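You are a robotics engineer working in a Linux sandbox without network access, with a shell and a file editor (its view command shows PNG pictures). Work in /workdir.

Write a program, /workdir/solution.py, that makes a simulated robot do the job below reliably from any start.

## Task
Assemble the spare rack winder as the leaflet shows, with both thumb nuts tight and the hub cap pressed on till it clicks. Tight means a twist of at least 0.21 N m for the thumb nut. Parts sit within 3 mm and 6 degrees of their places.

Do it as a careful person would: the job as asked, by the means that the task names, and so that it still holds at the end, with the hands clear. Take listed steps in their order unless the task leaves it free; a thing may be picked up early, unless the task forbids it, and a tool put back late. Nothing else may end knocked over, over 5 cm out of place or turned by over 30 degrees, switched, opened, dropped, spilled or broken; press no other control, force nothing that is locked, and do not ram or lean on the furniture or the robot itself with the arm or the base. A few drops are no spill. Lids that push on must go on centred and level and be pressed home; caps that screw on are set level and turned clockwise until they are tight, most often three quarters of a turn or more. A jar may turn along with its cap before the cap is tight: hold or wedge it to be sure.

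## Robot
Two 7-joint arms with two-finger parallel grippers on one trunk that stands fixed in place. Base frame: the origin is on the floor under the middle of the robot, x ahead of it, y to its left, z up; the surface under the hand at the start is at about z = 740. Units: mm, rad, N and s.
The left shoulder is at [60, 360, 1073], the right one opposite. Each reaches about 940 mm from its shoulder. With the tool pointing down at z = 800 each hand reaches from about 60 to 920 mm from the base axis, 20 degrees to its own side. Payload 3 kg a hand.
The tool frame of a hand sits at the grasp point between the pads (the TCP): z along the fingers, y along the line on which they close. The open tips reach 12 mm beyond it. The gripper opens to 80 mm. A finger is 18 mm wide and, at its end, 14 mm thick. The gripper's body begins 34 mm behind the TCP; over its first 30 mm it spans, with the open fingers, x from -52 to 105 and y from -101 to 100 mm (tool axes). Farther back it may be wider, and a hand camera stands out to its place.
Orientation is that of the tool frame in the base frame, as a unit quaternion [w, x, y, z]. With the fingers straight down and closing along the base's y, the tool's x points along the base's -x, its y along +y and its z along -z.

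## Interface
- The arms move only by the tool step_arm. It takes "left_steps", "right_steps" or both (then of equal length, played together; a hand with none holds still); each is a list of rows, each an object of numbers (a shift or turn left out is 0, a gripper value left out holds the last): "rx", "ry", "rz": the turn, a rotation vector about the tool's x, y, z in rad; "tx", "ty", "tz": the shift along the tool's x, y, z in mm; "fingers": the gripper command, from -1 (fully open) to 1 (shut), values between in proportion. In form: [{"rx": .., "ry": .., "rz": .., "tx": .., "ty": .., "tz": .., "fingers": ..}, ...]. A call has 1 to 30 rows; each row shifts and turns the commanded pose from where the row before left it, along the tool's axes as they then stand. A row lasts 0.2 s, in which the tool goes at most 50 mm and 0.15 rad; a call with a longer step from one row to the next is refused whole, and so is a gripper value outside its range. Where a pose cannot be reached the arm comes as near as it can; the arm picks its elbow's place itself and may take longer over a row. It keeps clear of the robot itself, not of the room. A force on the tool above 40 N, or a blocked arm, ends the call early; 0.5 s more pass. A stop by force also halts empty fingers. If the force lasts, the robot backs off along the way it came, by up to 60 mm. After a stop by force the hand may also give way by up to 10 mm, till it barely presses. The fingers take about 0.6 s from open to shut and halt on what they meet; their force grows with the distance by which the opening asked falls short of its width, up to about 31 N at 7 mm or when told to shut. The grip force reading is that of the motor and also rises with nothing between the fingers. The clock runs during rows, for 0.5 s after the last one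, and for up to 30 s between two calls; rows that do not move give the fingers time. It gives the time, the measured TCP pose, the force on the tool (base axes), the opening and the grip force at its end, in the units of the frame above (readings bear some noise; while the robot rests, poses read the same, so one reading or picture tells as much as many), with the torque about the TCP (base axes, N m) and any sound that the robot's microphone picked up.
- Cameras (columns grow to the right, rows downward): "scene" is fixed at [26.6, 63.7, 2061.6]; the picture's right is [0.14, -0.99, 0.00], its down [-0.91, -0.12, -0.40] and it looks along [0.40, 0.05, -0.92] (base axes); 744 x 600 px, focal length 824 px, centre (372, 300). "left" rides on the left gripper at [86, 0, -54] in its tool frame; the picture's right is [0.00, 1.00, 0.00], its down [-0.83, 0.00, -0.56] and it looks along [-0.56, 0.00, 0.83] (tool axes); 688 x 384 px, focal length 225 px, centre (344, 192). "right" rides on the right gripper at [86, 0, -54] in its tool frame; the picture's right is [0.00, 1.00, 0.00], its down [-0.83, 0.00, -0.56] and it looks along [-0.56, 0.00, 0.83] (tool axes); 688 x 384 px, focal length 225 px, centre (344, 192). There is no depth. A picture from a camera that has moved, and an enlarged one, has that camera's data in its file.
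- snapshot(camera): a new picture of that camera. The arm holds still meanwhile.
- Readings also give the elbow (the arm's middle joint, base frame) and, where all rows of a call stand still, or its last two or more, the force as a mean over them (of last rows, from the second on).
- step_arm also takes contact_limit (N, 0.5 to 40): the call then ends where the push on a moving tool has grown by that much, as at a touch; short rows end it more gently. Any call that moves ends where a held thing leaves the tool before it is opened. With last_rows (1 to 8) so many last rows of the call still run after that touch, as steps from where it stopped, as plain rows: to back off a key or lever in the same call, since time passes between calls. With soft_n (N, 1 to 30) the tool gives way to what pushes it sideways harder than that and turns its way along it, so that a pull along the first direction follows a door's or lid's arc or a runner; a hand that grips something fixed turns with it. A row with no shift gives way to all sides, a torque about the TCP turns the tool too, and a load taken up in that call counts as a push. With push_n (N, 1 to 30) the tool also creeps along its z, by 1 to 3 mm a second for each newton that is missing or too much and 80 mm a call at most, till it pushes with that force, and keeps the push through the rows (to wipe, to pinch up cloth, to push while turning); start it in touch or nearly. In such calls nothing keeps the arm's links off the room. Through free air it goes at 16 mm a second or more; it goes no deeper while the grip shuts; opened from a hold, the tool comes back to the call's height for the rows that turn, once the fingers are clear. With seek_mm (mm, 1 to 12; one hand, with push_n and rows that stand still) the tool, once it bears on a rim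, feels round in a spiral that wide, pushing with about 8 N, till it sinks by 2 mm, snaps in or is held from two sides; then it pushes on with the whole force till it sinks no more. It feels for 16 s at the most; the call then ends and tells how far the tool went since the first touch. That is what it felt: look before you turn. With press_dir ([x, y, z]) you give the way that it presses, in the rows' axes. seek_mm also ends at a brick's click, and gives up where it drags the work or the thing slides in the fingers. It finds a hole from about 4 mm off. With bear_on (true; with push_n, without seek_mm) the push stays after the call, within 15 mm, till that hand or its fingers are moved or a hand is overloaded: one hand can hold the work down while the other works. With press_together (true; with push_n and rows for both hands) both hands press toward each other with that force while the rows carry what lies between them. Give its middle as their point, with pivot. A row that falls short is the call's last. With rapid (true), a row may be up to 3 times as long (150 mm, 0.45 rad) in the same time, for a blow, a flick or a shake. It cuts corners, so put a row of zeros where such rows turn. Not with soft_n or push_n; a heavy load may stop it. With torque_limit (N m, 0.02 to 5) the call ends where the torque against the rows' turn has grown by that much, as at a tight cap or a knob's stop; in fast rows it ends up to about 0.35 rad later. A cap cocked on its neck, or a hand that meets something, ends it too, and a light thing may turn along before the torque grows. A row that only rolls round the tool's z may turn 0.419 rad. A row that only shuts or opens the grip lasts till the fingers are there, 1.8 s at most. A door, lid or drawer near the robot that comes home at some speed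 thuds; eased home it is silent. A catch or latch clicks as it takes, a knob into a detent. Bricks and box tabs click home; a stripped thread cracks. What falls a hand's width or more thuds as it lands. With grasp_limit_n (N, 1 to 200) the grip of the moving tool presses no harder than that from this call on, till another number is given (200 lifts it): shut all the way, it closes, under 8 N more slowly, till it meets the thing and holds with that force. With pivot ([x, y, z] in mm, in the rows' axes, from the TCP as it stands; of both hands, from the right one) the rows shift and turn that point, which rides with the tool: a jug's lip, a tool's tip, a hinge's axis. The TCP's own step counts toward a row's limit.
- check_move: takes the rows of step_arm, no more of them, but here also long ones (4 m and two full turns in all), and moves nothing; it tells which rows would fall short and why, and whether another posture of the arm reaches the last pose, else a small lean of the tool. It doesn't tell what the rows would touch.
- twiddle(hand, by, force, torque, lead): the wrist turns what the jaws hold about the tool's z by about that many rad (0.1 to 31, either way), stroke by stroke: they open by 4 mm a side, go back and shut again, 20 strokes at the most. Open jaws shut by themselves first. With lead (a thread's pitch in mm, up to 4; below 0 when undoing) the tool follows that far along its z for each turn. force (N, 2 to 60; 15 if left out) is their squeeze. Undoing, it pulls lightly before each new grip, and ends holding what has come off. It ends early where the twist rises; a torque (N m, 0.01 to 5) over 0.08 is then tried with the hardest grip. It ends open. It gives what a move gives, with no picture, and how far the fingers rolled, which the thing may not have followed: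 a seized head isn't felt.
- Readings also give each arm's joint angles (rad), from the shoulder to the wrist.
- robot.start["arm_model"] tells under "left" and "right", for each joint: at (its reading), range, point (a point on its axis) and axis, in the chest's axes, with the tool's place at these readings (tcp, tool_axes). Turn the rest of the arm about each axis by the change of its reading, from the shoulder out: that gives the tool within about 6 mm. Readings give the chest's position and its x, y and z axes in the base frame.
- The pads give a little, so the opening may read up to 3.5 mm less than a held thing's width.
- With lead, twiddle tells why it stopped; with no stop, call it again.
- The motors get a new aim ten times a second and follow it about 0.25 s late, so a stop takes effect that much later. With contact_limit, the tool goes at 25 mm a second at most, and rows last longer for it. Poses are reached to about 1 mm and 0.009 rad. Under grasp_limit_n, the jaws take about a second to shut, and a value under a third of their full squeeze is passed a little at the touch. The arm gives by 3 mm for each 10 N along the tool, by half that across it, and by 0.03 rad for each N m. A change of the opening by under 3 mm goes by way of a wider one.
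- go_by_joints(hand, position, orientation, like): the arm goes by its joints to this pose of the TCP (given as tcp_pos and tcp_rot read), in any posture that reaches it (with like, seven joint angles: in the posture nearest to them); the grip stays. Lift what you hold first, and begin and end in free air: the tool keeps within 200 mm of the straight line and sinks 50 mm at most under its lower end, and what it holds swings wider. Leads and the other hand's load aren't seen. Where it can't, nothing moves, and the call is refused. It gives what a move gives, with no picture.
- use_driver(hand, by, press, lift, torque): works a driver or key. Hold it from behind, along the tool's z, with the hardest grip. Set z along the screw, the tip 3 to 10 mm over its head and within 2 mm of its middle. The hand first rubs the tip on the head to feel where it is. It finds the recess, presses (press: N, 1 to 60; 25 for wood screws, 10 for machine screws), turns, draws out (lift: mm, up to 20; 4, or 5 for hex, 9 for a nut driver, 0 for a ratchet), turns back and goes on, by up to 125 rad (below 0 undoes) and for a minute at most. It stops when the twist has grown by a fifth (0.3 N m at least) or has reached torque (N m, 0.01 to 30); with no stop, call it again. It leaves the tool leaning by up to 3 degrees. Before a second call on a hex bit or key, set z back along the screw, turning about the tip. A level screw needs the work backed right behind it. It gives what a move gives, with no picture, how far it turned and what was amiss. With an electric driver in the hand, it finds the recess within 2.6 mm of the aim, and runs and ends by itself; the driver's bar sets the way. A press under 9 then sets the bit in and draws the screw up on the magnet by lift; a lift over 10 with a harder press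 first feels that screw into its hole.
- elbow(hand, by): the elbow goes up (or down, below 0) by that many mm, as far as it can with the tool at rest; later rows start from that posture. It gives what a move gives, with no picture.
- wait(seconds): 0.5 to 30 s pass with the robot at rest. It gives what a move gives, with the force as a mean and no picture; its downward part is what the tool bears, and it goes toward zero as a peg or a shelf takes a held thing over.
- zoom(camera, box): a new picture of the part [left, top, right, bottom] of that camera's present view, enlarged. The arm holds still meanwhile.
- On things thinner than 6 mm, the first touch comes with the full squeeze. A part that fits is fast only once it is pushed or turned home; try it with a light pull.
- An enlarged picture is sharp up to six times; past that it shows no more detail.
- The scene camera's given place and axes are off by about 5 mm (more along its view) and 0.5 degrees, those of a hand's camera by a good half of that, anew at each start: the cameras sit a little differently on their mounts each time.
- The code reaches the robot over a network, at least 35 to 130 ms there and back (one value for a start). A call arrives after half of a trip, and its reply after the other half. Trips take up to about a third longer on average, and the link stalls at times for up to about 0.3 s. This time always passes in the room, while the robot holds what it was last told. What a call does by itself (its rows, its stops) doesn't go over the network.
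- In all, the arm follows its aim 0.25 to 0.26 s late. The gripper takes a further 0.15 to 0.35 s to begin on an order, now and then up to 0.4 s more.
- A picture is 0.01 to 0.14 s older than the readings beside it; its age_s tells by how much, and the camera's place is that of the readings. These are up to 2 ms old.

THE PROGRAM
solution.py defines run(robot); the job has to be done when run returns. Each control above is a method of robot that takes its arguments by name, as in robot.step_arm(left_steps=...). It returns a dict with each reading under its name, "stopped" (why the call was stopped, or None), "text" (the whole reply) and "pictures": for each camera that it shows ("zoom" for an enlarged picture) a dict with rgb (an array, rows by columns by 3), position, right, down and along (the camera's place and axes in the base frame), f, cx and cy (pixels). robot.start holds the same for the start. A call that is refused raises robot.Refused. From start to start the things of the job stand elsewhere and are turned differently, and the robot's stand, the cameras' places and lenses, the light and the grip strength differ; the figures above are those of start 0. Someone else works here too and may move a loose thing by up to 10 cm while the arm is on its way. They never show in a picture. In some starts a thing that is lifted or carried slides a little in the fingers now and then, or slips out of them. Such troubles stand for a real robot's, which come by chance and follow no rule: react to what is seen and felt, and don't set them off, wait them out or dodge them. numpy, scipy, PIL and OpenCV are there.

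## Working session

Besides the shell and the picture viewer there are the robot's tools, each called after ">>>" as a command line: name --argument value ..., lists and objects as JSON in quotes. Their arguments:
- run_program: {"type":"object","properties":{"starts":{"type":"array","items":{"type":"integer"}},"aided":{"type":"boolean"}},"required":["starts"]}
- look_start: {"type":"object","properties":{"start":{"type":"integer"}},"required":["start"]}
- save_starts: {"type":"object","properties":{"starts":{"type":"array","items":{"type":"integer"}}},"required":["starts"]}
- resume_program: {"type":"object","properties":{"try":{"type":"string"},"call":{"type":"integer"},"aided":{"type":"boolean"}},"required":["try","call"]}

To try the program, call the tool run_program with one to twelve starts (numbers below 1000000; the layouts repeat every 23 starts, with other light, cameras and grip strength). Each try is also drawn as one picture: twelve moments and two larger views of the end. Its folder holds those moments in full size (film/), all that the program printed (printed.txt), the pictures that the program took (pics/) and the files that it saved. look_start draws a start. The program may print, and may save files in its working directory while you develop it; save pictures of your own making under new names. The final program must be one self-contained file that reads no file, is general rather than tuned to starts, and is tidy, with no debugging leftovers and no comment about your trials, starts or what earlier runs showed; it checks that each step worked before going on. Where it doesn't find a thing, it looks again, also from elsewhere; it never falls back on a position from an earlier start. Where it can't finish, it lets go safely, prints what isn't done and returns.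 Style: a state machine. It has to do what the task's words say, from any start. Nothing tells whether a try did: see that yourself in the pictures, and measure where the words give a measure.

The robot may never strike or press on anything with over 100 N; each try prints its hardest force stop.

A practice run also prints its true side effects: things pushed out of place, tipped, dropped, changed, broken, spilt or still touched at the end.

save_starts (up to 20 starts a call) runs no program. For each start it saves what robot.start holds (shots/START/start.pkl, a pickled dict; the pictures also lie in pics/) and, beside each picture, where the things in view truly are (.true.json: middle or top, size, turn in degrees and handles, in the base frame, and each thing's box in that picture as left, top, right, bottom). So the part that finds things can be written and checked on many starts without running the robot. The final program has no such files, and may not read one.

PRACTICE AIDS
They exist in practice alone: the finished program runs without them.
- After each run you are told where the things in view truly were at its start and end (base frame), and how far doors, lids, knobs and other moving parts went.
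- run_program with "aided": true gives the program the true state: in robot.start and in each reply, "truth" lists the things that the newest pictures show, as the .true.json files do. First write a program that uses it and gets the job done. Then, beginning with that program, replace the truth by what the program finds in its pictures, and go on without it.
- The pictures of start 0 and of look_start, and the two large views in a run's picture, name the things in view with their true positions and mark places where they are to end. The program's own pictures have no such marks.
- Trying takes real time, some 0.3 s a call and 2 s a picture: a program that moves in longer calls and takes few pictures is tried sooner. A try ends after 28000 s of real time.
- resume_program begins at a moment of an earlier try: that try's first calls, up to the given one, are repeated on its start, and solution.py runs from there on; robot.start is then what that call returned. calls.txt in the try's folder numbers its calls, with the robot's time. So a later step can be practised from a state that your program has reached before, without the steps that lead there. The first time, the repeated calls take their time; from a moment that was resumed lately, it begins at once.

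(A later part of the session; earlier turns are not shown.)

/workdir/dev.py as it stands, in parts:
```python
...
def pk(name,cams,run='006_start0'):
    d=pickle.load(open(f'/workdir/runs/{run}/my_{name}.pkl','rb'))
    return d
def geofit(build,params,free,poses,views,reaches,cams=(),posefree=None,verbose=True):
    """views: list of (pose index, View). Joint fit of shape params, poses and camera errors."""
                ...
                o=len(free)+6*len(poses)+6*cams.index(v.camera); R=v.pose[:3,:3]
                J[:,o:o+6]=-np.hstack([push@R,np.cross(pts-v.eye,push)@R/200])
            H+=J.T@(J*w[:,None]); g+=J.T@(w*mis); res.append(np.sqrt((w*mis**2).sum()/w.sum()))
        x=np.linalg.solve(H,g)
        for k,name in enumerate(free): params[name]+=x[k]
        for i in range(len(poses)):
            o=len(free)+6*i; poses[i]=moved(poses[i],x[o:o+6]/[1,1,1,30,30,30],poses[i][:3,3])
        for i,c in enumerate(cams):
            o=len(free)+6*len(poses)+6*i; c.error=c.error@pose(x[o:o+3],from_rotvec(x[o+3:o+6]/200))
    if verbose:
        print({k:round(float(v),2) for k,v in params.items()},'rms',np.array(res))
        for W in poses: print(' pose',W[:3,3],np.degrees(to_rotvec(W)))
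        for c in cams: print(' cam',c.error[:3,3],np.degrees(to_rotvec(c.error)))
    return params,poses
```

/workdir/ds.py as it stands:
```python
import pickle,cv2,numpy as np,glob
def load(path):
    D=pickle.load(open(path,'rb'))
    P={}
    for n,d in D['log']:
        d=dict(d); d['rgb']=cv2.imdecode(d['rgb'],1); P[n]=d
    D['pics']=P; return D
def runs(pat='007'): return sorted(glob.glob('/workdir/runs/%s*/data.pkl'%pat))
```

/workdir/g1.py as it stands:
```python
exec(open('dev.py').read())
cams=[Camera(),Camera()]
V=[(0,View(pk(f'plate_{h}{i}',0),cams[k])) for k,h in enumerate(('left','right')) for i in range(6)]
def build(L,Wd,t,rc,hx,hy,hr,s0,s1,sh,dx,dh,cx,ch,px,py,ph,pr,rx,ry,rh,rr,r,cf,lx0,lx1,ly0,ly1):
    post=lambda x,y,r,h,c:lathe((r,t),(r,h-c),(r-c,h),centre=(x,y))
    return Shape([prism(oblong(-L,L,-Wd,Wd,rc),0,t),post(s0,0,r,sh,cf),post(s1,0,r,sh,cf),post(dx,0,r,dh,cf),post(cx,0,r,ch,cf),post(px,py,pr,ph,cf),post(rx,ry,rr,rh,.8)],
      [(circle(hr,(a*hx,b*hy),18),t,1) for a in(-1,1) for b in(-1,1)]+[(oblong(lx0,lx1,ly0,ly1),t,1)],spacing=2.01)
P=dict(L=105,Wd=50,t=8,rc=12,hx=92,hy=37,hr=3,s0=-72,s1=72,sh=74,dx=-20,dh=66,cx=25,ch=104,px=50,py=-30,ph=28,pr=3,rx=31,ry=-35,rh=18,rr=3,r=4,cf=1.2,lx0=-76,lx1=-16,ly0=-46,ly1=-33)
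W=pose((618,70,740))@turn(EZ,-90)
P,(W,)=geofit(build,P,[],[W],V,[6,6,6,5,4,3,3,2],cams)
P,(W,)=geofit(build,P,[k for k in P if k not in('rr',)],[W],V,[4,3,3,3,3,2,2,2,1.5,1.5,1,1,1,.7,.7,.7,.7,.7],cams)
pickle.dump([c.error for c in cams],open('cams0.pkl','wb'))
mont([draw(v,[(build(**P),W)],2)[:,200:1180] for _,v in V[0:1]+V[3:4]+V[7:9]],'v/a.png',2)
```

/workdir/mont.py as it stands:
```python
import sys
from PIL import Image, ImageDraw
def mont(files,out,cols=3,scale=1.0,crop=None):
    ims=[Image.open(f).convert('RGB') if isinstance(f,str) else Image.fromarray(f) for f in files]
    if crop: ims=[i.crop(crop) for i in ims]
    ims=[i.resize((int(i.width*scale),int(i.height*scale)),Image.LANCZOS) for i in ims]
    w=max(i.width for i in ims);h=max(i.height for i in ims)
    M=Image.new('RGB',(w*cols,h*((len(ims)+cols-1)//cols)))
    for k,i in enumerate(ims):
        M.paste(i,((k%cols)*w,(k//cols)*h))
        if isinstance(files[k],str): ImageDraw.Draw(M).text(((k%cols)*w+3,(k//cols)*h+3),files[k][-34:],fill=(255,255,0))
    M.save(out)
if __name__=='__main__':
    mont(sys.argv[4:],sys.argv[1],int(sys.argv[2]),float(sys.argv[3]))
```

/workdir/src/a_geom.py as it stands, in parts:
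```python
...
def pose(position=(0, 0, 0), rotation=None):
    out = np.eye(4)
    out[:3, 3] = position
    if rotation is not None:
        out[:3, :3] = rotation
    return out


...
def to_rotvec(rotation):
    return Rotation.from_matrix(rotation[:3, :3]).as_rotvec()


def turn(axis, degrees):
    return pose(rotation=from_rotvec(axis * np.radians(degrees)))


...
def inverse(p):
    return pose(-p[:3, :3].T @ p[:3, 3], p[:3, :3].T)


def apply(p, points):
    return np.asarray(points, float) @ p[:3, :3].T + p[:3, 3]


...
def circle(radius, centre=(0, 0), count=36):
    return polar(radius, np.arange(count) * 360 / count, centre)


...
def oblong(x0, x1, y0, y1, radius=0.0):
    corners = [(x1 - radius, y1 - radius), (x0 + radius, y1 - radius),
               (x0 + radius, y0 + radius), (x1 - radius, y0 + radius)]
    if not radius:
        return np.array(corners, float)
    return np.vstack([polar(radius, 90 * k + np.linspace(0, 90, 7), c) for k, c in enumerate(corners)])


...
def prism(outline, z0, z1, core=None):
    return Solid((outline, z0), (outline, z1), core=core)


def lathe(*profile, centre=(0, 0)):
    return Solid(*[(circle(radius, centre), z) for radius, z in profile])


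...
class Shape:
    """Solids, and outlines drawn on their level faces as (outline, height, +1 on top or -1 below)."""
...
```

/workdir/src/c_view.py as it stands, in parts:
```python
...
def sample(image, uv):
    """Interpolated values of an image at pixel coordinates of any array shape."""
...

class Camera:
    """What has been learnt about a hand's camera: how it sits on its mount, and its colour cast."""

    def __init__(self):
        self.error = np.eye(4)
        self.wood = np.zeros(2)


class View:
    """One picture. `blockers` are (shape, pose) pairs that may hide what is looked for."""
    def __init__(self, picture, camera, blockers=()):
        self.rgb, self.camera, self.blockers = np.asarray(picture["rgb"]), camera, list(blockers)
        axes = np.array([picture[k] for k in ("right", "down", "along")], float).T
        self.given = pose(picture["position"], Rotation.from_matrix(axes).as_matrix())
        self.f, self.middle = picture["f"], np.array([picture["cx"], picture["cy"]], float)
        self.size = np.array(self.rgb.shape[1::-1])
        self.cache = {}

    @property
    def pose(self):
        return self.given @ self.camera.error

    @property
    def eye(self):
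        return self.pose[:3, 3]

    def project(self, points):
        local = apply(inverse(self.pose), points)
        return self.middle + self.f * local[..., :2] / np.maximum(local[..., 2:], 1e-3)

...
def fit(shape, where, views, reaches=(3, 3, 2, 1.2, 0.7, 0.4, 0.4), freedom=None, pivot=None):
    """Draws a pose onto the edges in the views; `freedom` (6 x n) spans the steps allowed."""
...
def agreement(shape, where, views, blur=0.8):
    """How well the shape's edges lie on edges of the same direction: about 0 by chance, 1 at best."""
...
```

View /workdir/v/a.png

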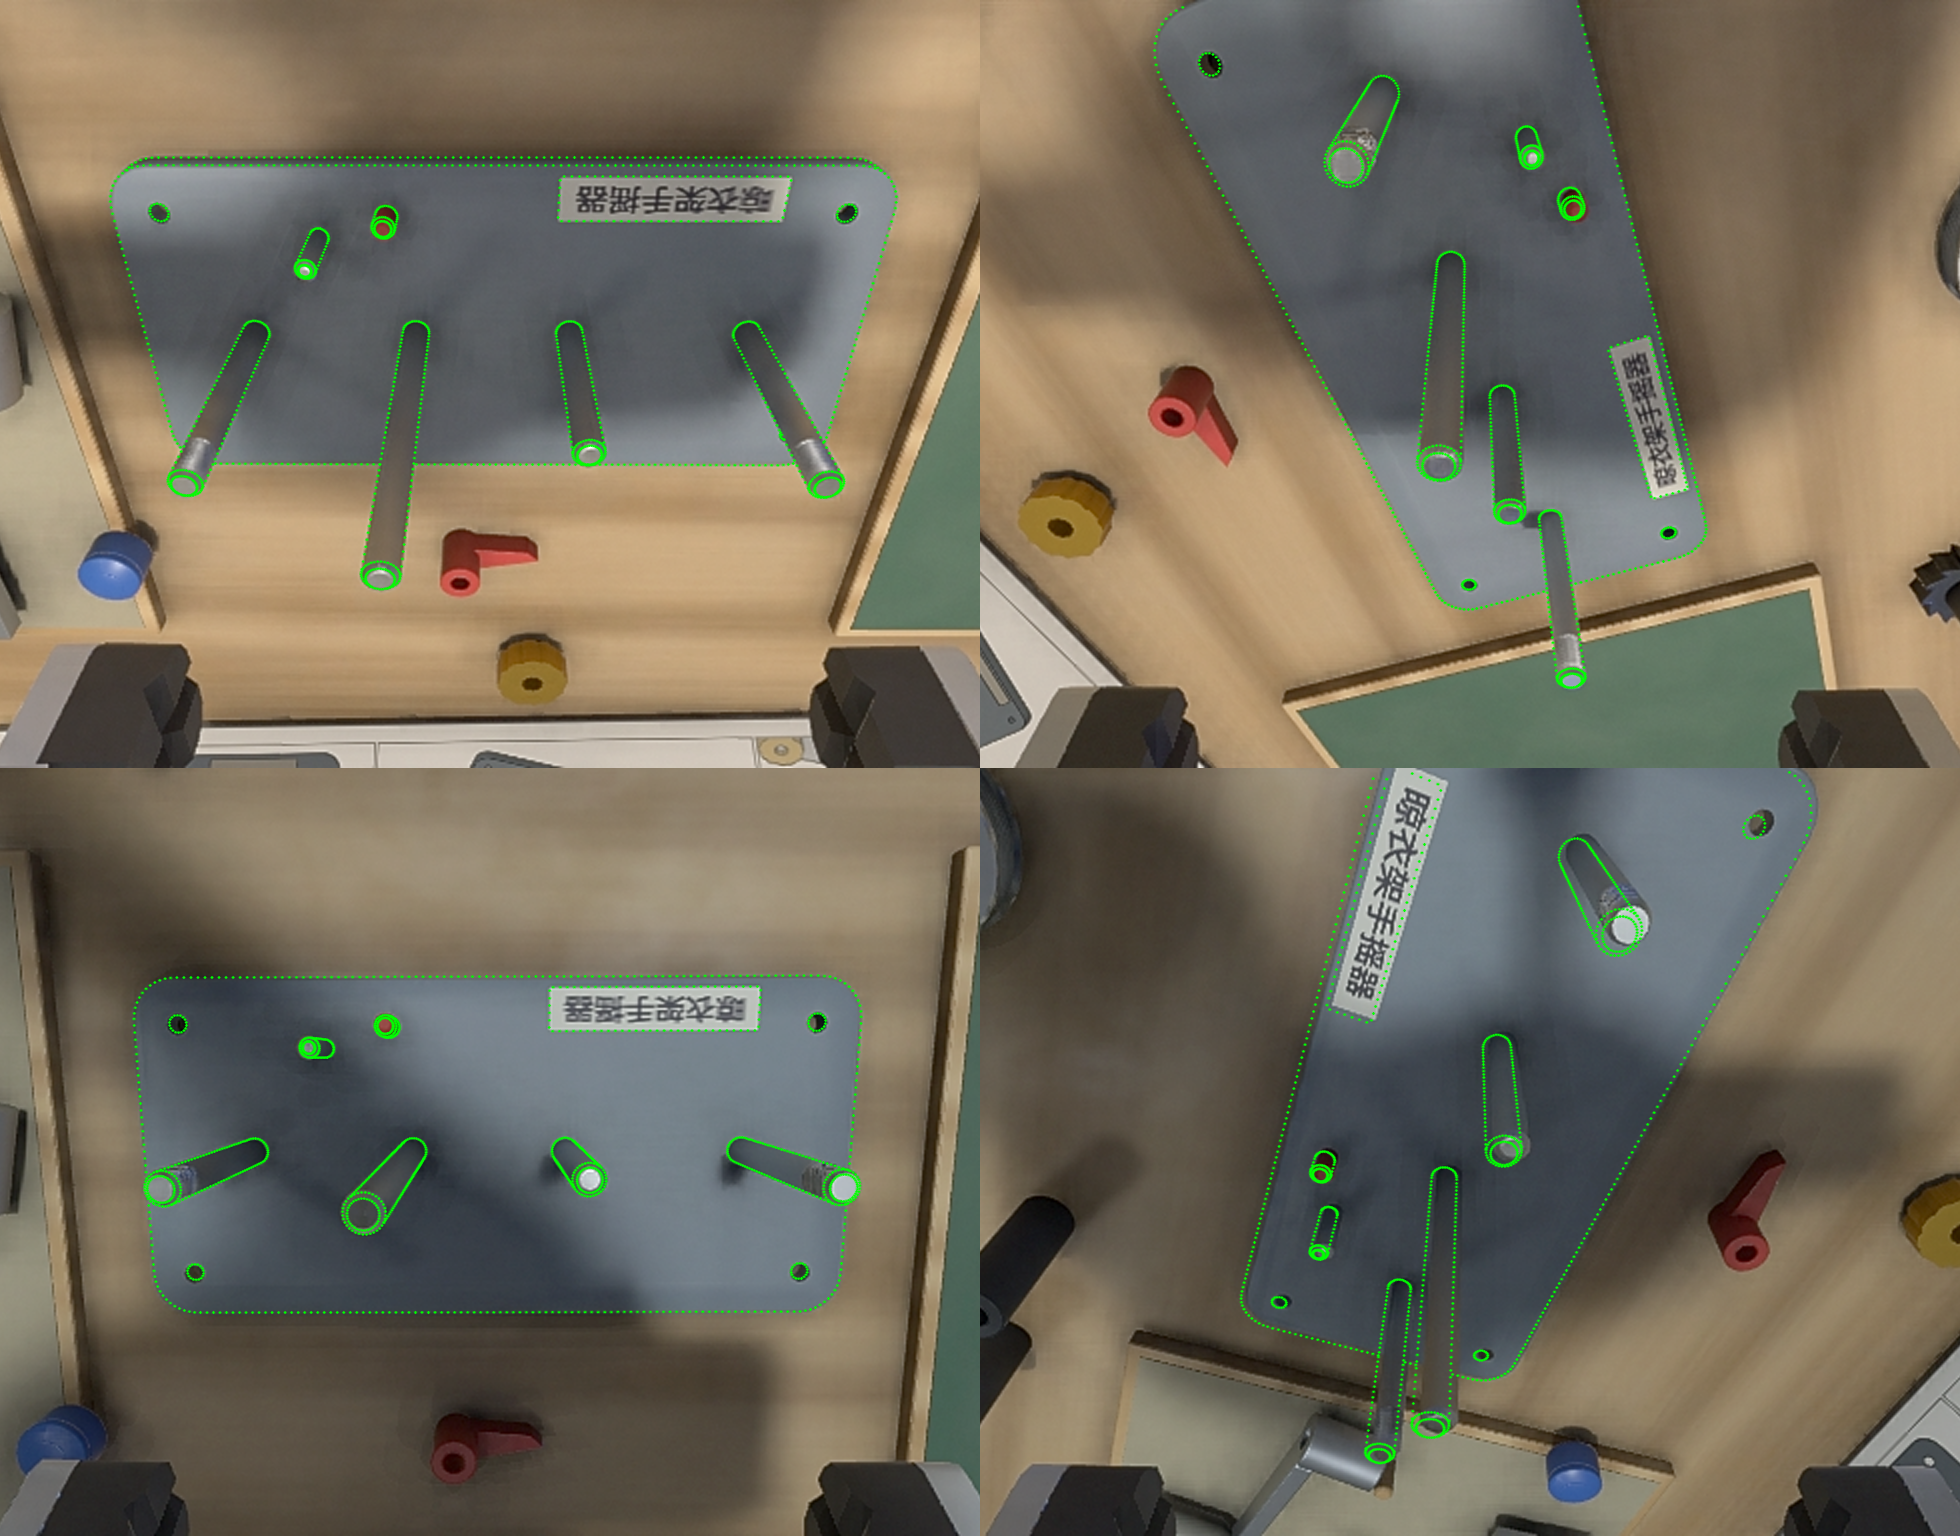

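```bash
cd /workdir; cat > src/b_parts.py <<'E'
# --------------------------------------------------------------------------
# The winder. Each part has its origin under its bore, with z up the bore.
# --------------------------------------------------------------------------

TABLE = 740.0
PLATE_TOP = 8.0
# Posts on the wall plate: x, y, radius, height of the tip.
POSTS = {"left stud": (-72, 0, 3.9, 76.5), "axle": (-20, 0, 3.9, 65.2), "shaft": (25, 0, 3.9, 104),
         "right stud": (72, 0, 3.9, 76.5), "pin": (50, -30, 2.6, 29), "stop": (31, -36, 3, 16.5)}

PLATE = Shape(
    [prism(oblong(-104.7, 104.7, -49.9, 49.9, 12), 1.5, PLATE_TOP)]
    + [lathe((r, PLATE_TOP), (r, top - 1), (r - 1, top), centre=(x, y)) for x, y, r, top in POSTS.values()],
    [(circle(2.5, (92 * a, 37 * b), 18), PLATE_TOP, 1) for a in (-1, 1) for b in (-1, 1)]
    + [(oblong(-75.2, -15, -47, -34.7), PLATE_TOP, 1)], spacing=2)
E
cat > g2.py <<'E'
exec(open('dev.py').read())
MOUNT=pose((86,0,-54),np.array([[0,1,0],[-.8262,0,-.5634],[-.5634,0,.8262]]).T)
def tcp(st,h):
    q=st[h+'_tcp_rot']; return pose(st[h+'_tcp_pos'],Rotation.from_quat(q[1:]+q[:1]).as_matrix())
W=pose((617.5,70.3,740))@turn(EZ,-90)
E=pickle.load(open('cams0.pkl','rb'))
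for k,h in enumerate(('left','right')):
    for i in range(6):
        d=pk(f'plate_{h}{i}',0); c=Camera(); c.error=E[k]; v=View(d,c)
        W2=fit(PLATE,W,[v],(3,3,3,2,2,1.5,1,1,.7,.7,.5,.5))
        true=W@inverse(W2)@v.pose
        a=inverse(v.given)@true; T=tcp(d['state'],h); b=inverse(T@MOUNT)@true
        g=v.given@inverse(MOUNT)
        print(h,i,'%.2f'%agreement(PLATE,W2,[v]),'vs given',a[:3,3],np.degrees(to_rotvec(a)),' vs tcp',b[:3,3],np.degrees(to_rotvec(b)),'given-tcp',g[:3,3]-T[:3,3],np.degrees(to_rotvec(g@inverse(T))),'dW',W2[:3,3]-W[:3,3],d['age_s'])
E
export OMP_NUM_THREADS=1; time python3 g2.py
```

```text
left 0 0.80 vs given [-2.98 -2.94  0.46] [-0.23 -0.31 -0.02]  vs tcp [-2.38 -3.73 -1.04] [-0.23 -0.24 -0.11] given-tcp [-1.5   0.77  0.8 ] [ 0.   -0.    0.11] dW [-0.27  0.52 -0.28] 0.028
left 1 0.82 vs given [-3.   -1.62 -0.04] [ 0.05 -0.29  0.06]  vs tcp [-2.34 -2.99 -0.78] [ 0.03 -0.29 -0.05] given-tcp [-1.39  0.77  0.65] [-0.   -0.02  0.12] dW [-0.46  0.46 -0.71] 0.022
left 2 0.75 vs given [-2.13 -2.12  0.37] [ 0.01 -0.26  0.02]  vs tcp [-3.09 -2.54 -0.78] [ 0.02 -0.13  0.08] given-tcp [-1.09  0.67  0.7 ] [ 0.07 -0.13  0.03] dW [-0.49 -0.13 -0.35] 0.039
left 3 0.77 vs given [-3.34 -2.92  0.15] [-0.09 -0.3  -0.03]  vs tcp [-1.77 -2.64 -0.64] [-0.   -0.36 -0.18] given-tcp [-1.58  0.26  0.67] [-0.13 -0.1   0.09] dW [-0.68  0.67 -0.25] 0.035
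left 4 0.81 vs given [-2.91 -1.59  0.39] [ 0.04 -0.23  0.  ]  vs tcp [-3.11 -2.84 -0.91] [ 0.03 -0.12 -0.12] given-tcp [-1.29  0.82  0.96] [ 0.06 -0.04  0.15] dW [-0.41  0.36 -0.37] 0.039
left 5 0.79 vs given [-3.23 -2.84  0.49] [-0.12 -0.27 -0.07]  vs tcp [-2.45 -3.23 -0.84] [-0.06 -0.15 -0.18] given-tcp [-1.62  0.3   0.56] [-0.02  0.06  0.16] dW [-0.31  0.62 -0.06] 0.035
right 0 0.81 vs given [-1.52 -4.12  3.08] [-0.08 -0.23 -0.02]  vs tcp [-0.95 -3.62  3.42] [-0.08 -0.22 -0.01] given-tcp [ 0.6   0.56 -0.  ] [ 0.01  0.   -0.01] dW [-0.2   0.56 -0.49] 0.03
right 1 0.81 vs given [-1.54 -3.58  3.52] [ 0.14 -0.18  0.02]  vs tcp [-1.04 -3.1   3.45] [ 0.06 -0.16  0.01] given-tcp [0.57 0.54 0.23] [ 0.02 -0.08  0.02] dW [-0.09  0.38  0.08] 0.054
right 2 0.74 vs given [-2.65 -2.6   3.61] [ 0.05 -0.15  0.04]  vs tcp [-1.9  -2.9   3.57] [ 0.   -0.14  0.03] given-tcp [ 0.66  0.47 -0.06] [-0.05 -0.02  0.01] dW [ 0.86  1.66 -0.75] 0.04
right 3 0.77 vs given [-0.3  -3.03  3.37] [ 0.06 -0.27 -0.03]  vs tcp [-0.33 -2.54  3.46] [ 0.17 -0.33 -0.08] given-tcp [0.2  0.32 0.04] [-0.13 -0.03  0.01] dW [ 0.18 -0.86 -0.69] 0.034
right 4 0.79 vs given [-2.34 -3.06  3.68] [ 0.08 -0.18  0.03]  vs tcp [-1.67 -3.    3.46] [ 0.11 -0.03 -0.03] given-tcp [0.44 0.84 0.2 ] [ 0.12 -0.04  0.1 ] dW [-0.18  1.46  0.13] 0.05
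right 5 0.79 vs given [-0.79 -3.62  3.29] [-0.02 -0.22 -0.05]  vs tcp [-0.81 -3.2   3.52] [ 0.   -0.2  -0.16] given-tcp [0.34 0.3  0.09] [-0.07 -0.01  0.08] dW [-0.25 -0.34 -0.67] 0.034
real	0m7.081s
user	0m6.217s
sys	0m0.377s
```

```bash
cd /workdir; python3 - <<'E'
s=open('src/c_view.py').read()
a=s.index('class Camera:'); b=s.index('    @property\n    def eye')
s=s[:a]+'''def camera_pose(picture):
    axes = np.array([picture[k] for k in ("right", "down", "along")], float).T
    return pose(picture["position"], Rotation.from_matrix(axes).as_matrix())


class Camera:
    """A hand's camera: its pose in the tool frame, its lens, and the colour it gives the bench."""

    def __init__(self, picture, tool):
        self.mount = inverse(tool) @ camera_pose(picture)
        self.f, self.middle = picture["f"], np.array([picture["cx"], picture["cy"]], float)
        self.wood = np.zeros(2)


class View:
    """One picture. `blockers` are (shape, pose) pairs that may hide what is looked for."""

    def __init__(self, picture, camera, tool, blockers=()):
        self.rgb, self.camera, self.tool = np.asarray(picture["rgb"]), camera, tool
        self.f, self.middle = picture["f"], np.array([picture["cx"], picture["cy"]], float)
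        self.size = np.array(self.rgb.shape[1::-1])
        self.blockers, self.cache = list(blockers), {}

    @property
    def pose(self):
        return self.tool @ self.camera.mount

'''+s[b:]
open('src/c_view.py','w').write(s)
s=open('dev.py').read()
s=s.replace("c.error=c.error@pose","c.mount=c.mount@pose").replace("print(' cam',c.error[:3,3],np.degrees(to_rotvec(c.error)))","print(' cam',c.mount[:3,3],np.degrees(to_rotvec(inverse(MOUNT)@c.mount)))")
s+='''
MOUNT=pose((86,0,-54),Rotation.from_matrix(np.array([[0,1,0],[-.8262,0,-.5634],[-.5634,0,.8262]]).T).as_matrix())
def tcp(st,h):
    q=list(st[h+'_tcp_rot']); return pose(st[h+'_tcp_pos'],Rotation.from_quat(q[1:]+q[:1]).as_matrix())
def newcam(m=None):
    c=Camera.__new__(Camera); c.mount=MOUNT.copy() if m is None else m; c.f=224.9; c.middle=np.array([344.,192]); c.wood=np.zeros(2); return c
def handof(d): return min(('left','right'),key=lambda h:np.linalg.norm((tcp(d['state'],h)@MOUNT)[:3,3]-d['position']))
def mkview(d,cams):
    h=handof(d); T=tcp(d['state'],h); v=View(d,cams[h],T); v.hand=h; v.opening=d['state'][h+'_opening']
    if 'fingers' in globals(): v.blockers=fingers(T,v.opening)
    return v
'''
open('dev.py','w').write(s)
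s=open('g1.py').read()
s=s.replace("cams=[Camera(),Camera()]","C={'left':newcam(),'right':newcam()}; cams=list(C.values())").replace("V=[(0,View(pk(f'plate_{h}{i}',0),cams[k]))","V=[(k,mkview(pk(f'plate_{h}{i}',0),C))")
s=s[:s.index('P,(W,)')]+'''
P.update({'L': 104.65, 'Wd': 49.89, 't': 6.5, 'rc': 12.28, 'hr': 2.5,'sh': 75,'dh': 63.7, 'ch': 102.4,'ph': 27.4, 'pr': 2.6,'ry': -36, 'rh': 15, 'r': 3.84, 'cf': 0.95, 'lx0': -75.27, 'lx1': -15.02, 'ly0': -46.95, 'ly1': -34.66})
W[2,3]+=1.5
P,Ws=geofit(build,P,[],[W,W],V,[6,6,6,5,4,3,3,2,2,1,1],cams)
P,Ws=geofit(build,P,[k for k in P if k not in('rr',)],Ws,V,[1.5,1.5,1,1,.7,.7,.7,.7,.7],cams)
pickle.dump({h:c.mount for h,c in C.items()},open('cams0.pkl','wb'))
for k,v in V:
    W2=fit(build(**P),Ws[k],[v],(1,1,1,.7,.7,.7),freedom=np.eye(6)[:,:3]); print(k,W2[:3,3]-Ws[k][:3,3])
'''
open('g1.py','w').write(s)
E
export OMP_NUM_THREADS=1; time python3 g1.py
```

```text
{'L': 104.65, 'Wd': 49.89, 't': 6.5, 'rc': 12.28, 'hx': 92.0, 'hy': 37.0, 'hr': 2.5, 's0': -72.0, 's1': 72.0, 'sh': 75.0, 'dx': -20.0, 'dh': 63.7, 'cx': 25.0, 'ch': 102.4, 'px': 50.0, 'py': -30.0, 'ph': 27.4, 'pr': 2.6, 'rx': 31.0, 'ry': -36.0, 'rh': 15.0, 'rr': 3.0, 'r': 3.84, 'cf': 0.95, 'lx0': -75.27, 'lx1': -15.02, 'ly0': -46.95, 'ly1': -34.66} rms [0.15 0.16 0.18 0.2  0.14 0.2  0.13 0.15 0.18 0.17 0.16 0.15]
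 pose [617.62  70.24 741.33] [ -0.12   0.23 -90.31]
 pose [617.87  70.26 741.49] [ -0.06   0.12 -89.56]
 cam [ 88.35  -2.13 -53.07] [ 0.11 -0.34  0.21]
 cam [ 85.94  -2.07 -49.51] [ 0.13  0.08 -0.39]
{'L': 105.03, 'Wd': 50.03, 't': 6.33, 'rc': 12.33, 'hx': 92.34, 'hy': 37.14, 'hr': 2.5, 's0': -72.35, 's1': 72.14, 'sh': 74.93, 'dx': -20.16, 'dh': 63.57, 'cx': 24.97, 'ch': 102.38, 'px': 50.07, 'py': -29.99, 'ph': 27.59, 'pr': 2.8, 'rx': 31.02, 'ry': -36.41, 'rh': 16.48, 'rr': 3.0, 'r': 3.89, 'cf': 1.03, 'lx0': -75.58, 'lx1': -15.05, 'ly0': -47.14, 'ly1': -34.82} rms [0.14 0.15 0.17 0.19 0.14 0.19 0.13 0.15 0.17 0.17 0.16 0.15]
 pose [617.63  70.17 741.38] [ -0.08   0.24 -90.32]
 pose [617.88  70.19 741.52] [ -0.03   0.14 -89.59]
 cam [ 88.81  -2.09 -53.58] [ 0.08 -0.36  0.22]
 cam [ 86.38  -2.01 -49.97] [ 0.1   0.06 -0.37]
0 [-0.02 -0.01 -0.14]
0 [0.03 0.03 0.06]
0 [-0.07  0.28  0.05]
0 [-0.14 -0.17  0.04]
0 [0.03 0.01 0.  ]
0 [ 0.15 -0.03  0.15]
1 [-0.01  0.07  0.03]
1 [-0.05 -0.07 -0.09]
1 [ 0.02  0.24 -0.06]
1 [0.   0.18 0.05]
1 [ 0.04 -0.17 -0.03]
1 [-0.02 -0.07  0.06]
real	0m43.716s
user	0m34.194s
sys	0m7.389s
```

```bash
cd /workdir; cat >> dev.py <<'E'
def ortho(v,W,half,res,z=0,grid=5):
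    xs=np.arange(-half[0],half[0],res)+res/2; ys=np.arange(half[1],-half[1],-res)-res/2
    X,Y=np.meshgrid(xs,ys); P=apply(W,np.stack([X,Y,0*X+z],-1))
    im=sample(v.rgb,v.project(P)); im=np.clip(255*(im/255.)**0.65,0,255).astype(np.uint8).copy()
    for g in np.arange(-200,201,grid):
        c=(255,255,0) if g==0 else (0,255,255)
        x=int((g+half[0])/res); y=int((half[1]-g)/res)
        if 0<=x<im.shape[1]: im[::4,x]=c
        if 0<=y<im.shape[0]: im[y,::4]=c
    return im
E
cat > g3.py <<'E'
exec(open('dev.py').read())
C={h:newcam(m) for h,m in pickle.load(open('cams0.pkl','rb')).items()}
L=[]
for n,c,z,yaw,half in (('ratchet_wheel3',(485,225),750,-115,18),('pawl5',(710,68),749,-88,24),('large_gear2',(438,378),749,172,36),('small_gear4',(667,339),769,50,14),('thumb_nut11',(440,-170),755,-66,16),('hub_cap12',(707,-63),761,68,14)):
    v=mkview(pk(n+'_0',0),C); L.append(ortho(v,pose((*c,z))@turn(EZ,yaw),(half,half),half/300))
mont(L,'v/a.png',3)
L=[]
v=mkview(pk('crank_handle9_0',0),C); L.append(ortho(v,pose((590,-113,759))@turn(EZ,-101),(60,45),.15))
v=mkview(pk('cover_plate8_0',0),C); L.append(ortho(v,pose((713,-190,765))@turn(EZ,-90),(90,30),.15))
mont(L,'v/b.png',1)
E
python3 g3.py
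```

```text
(no output)
```

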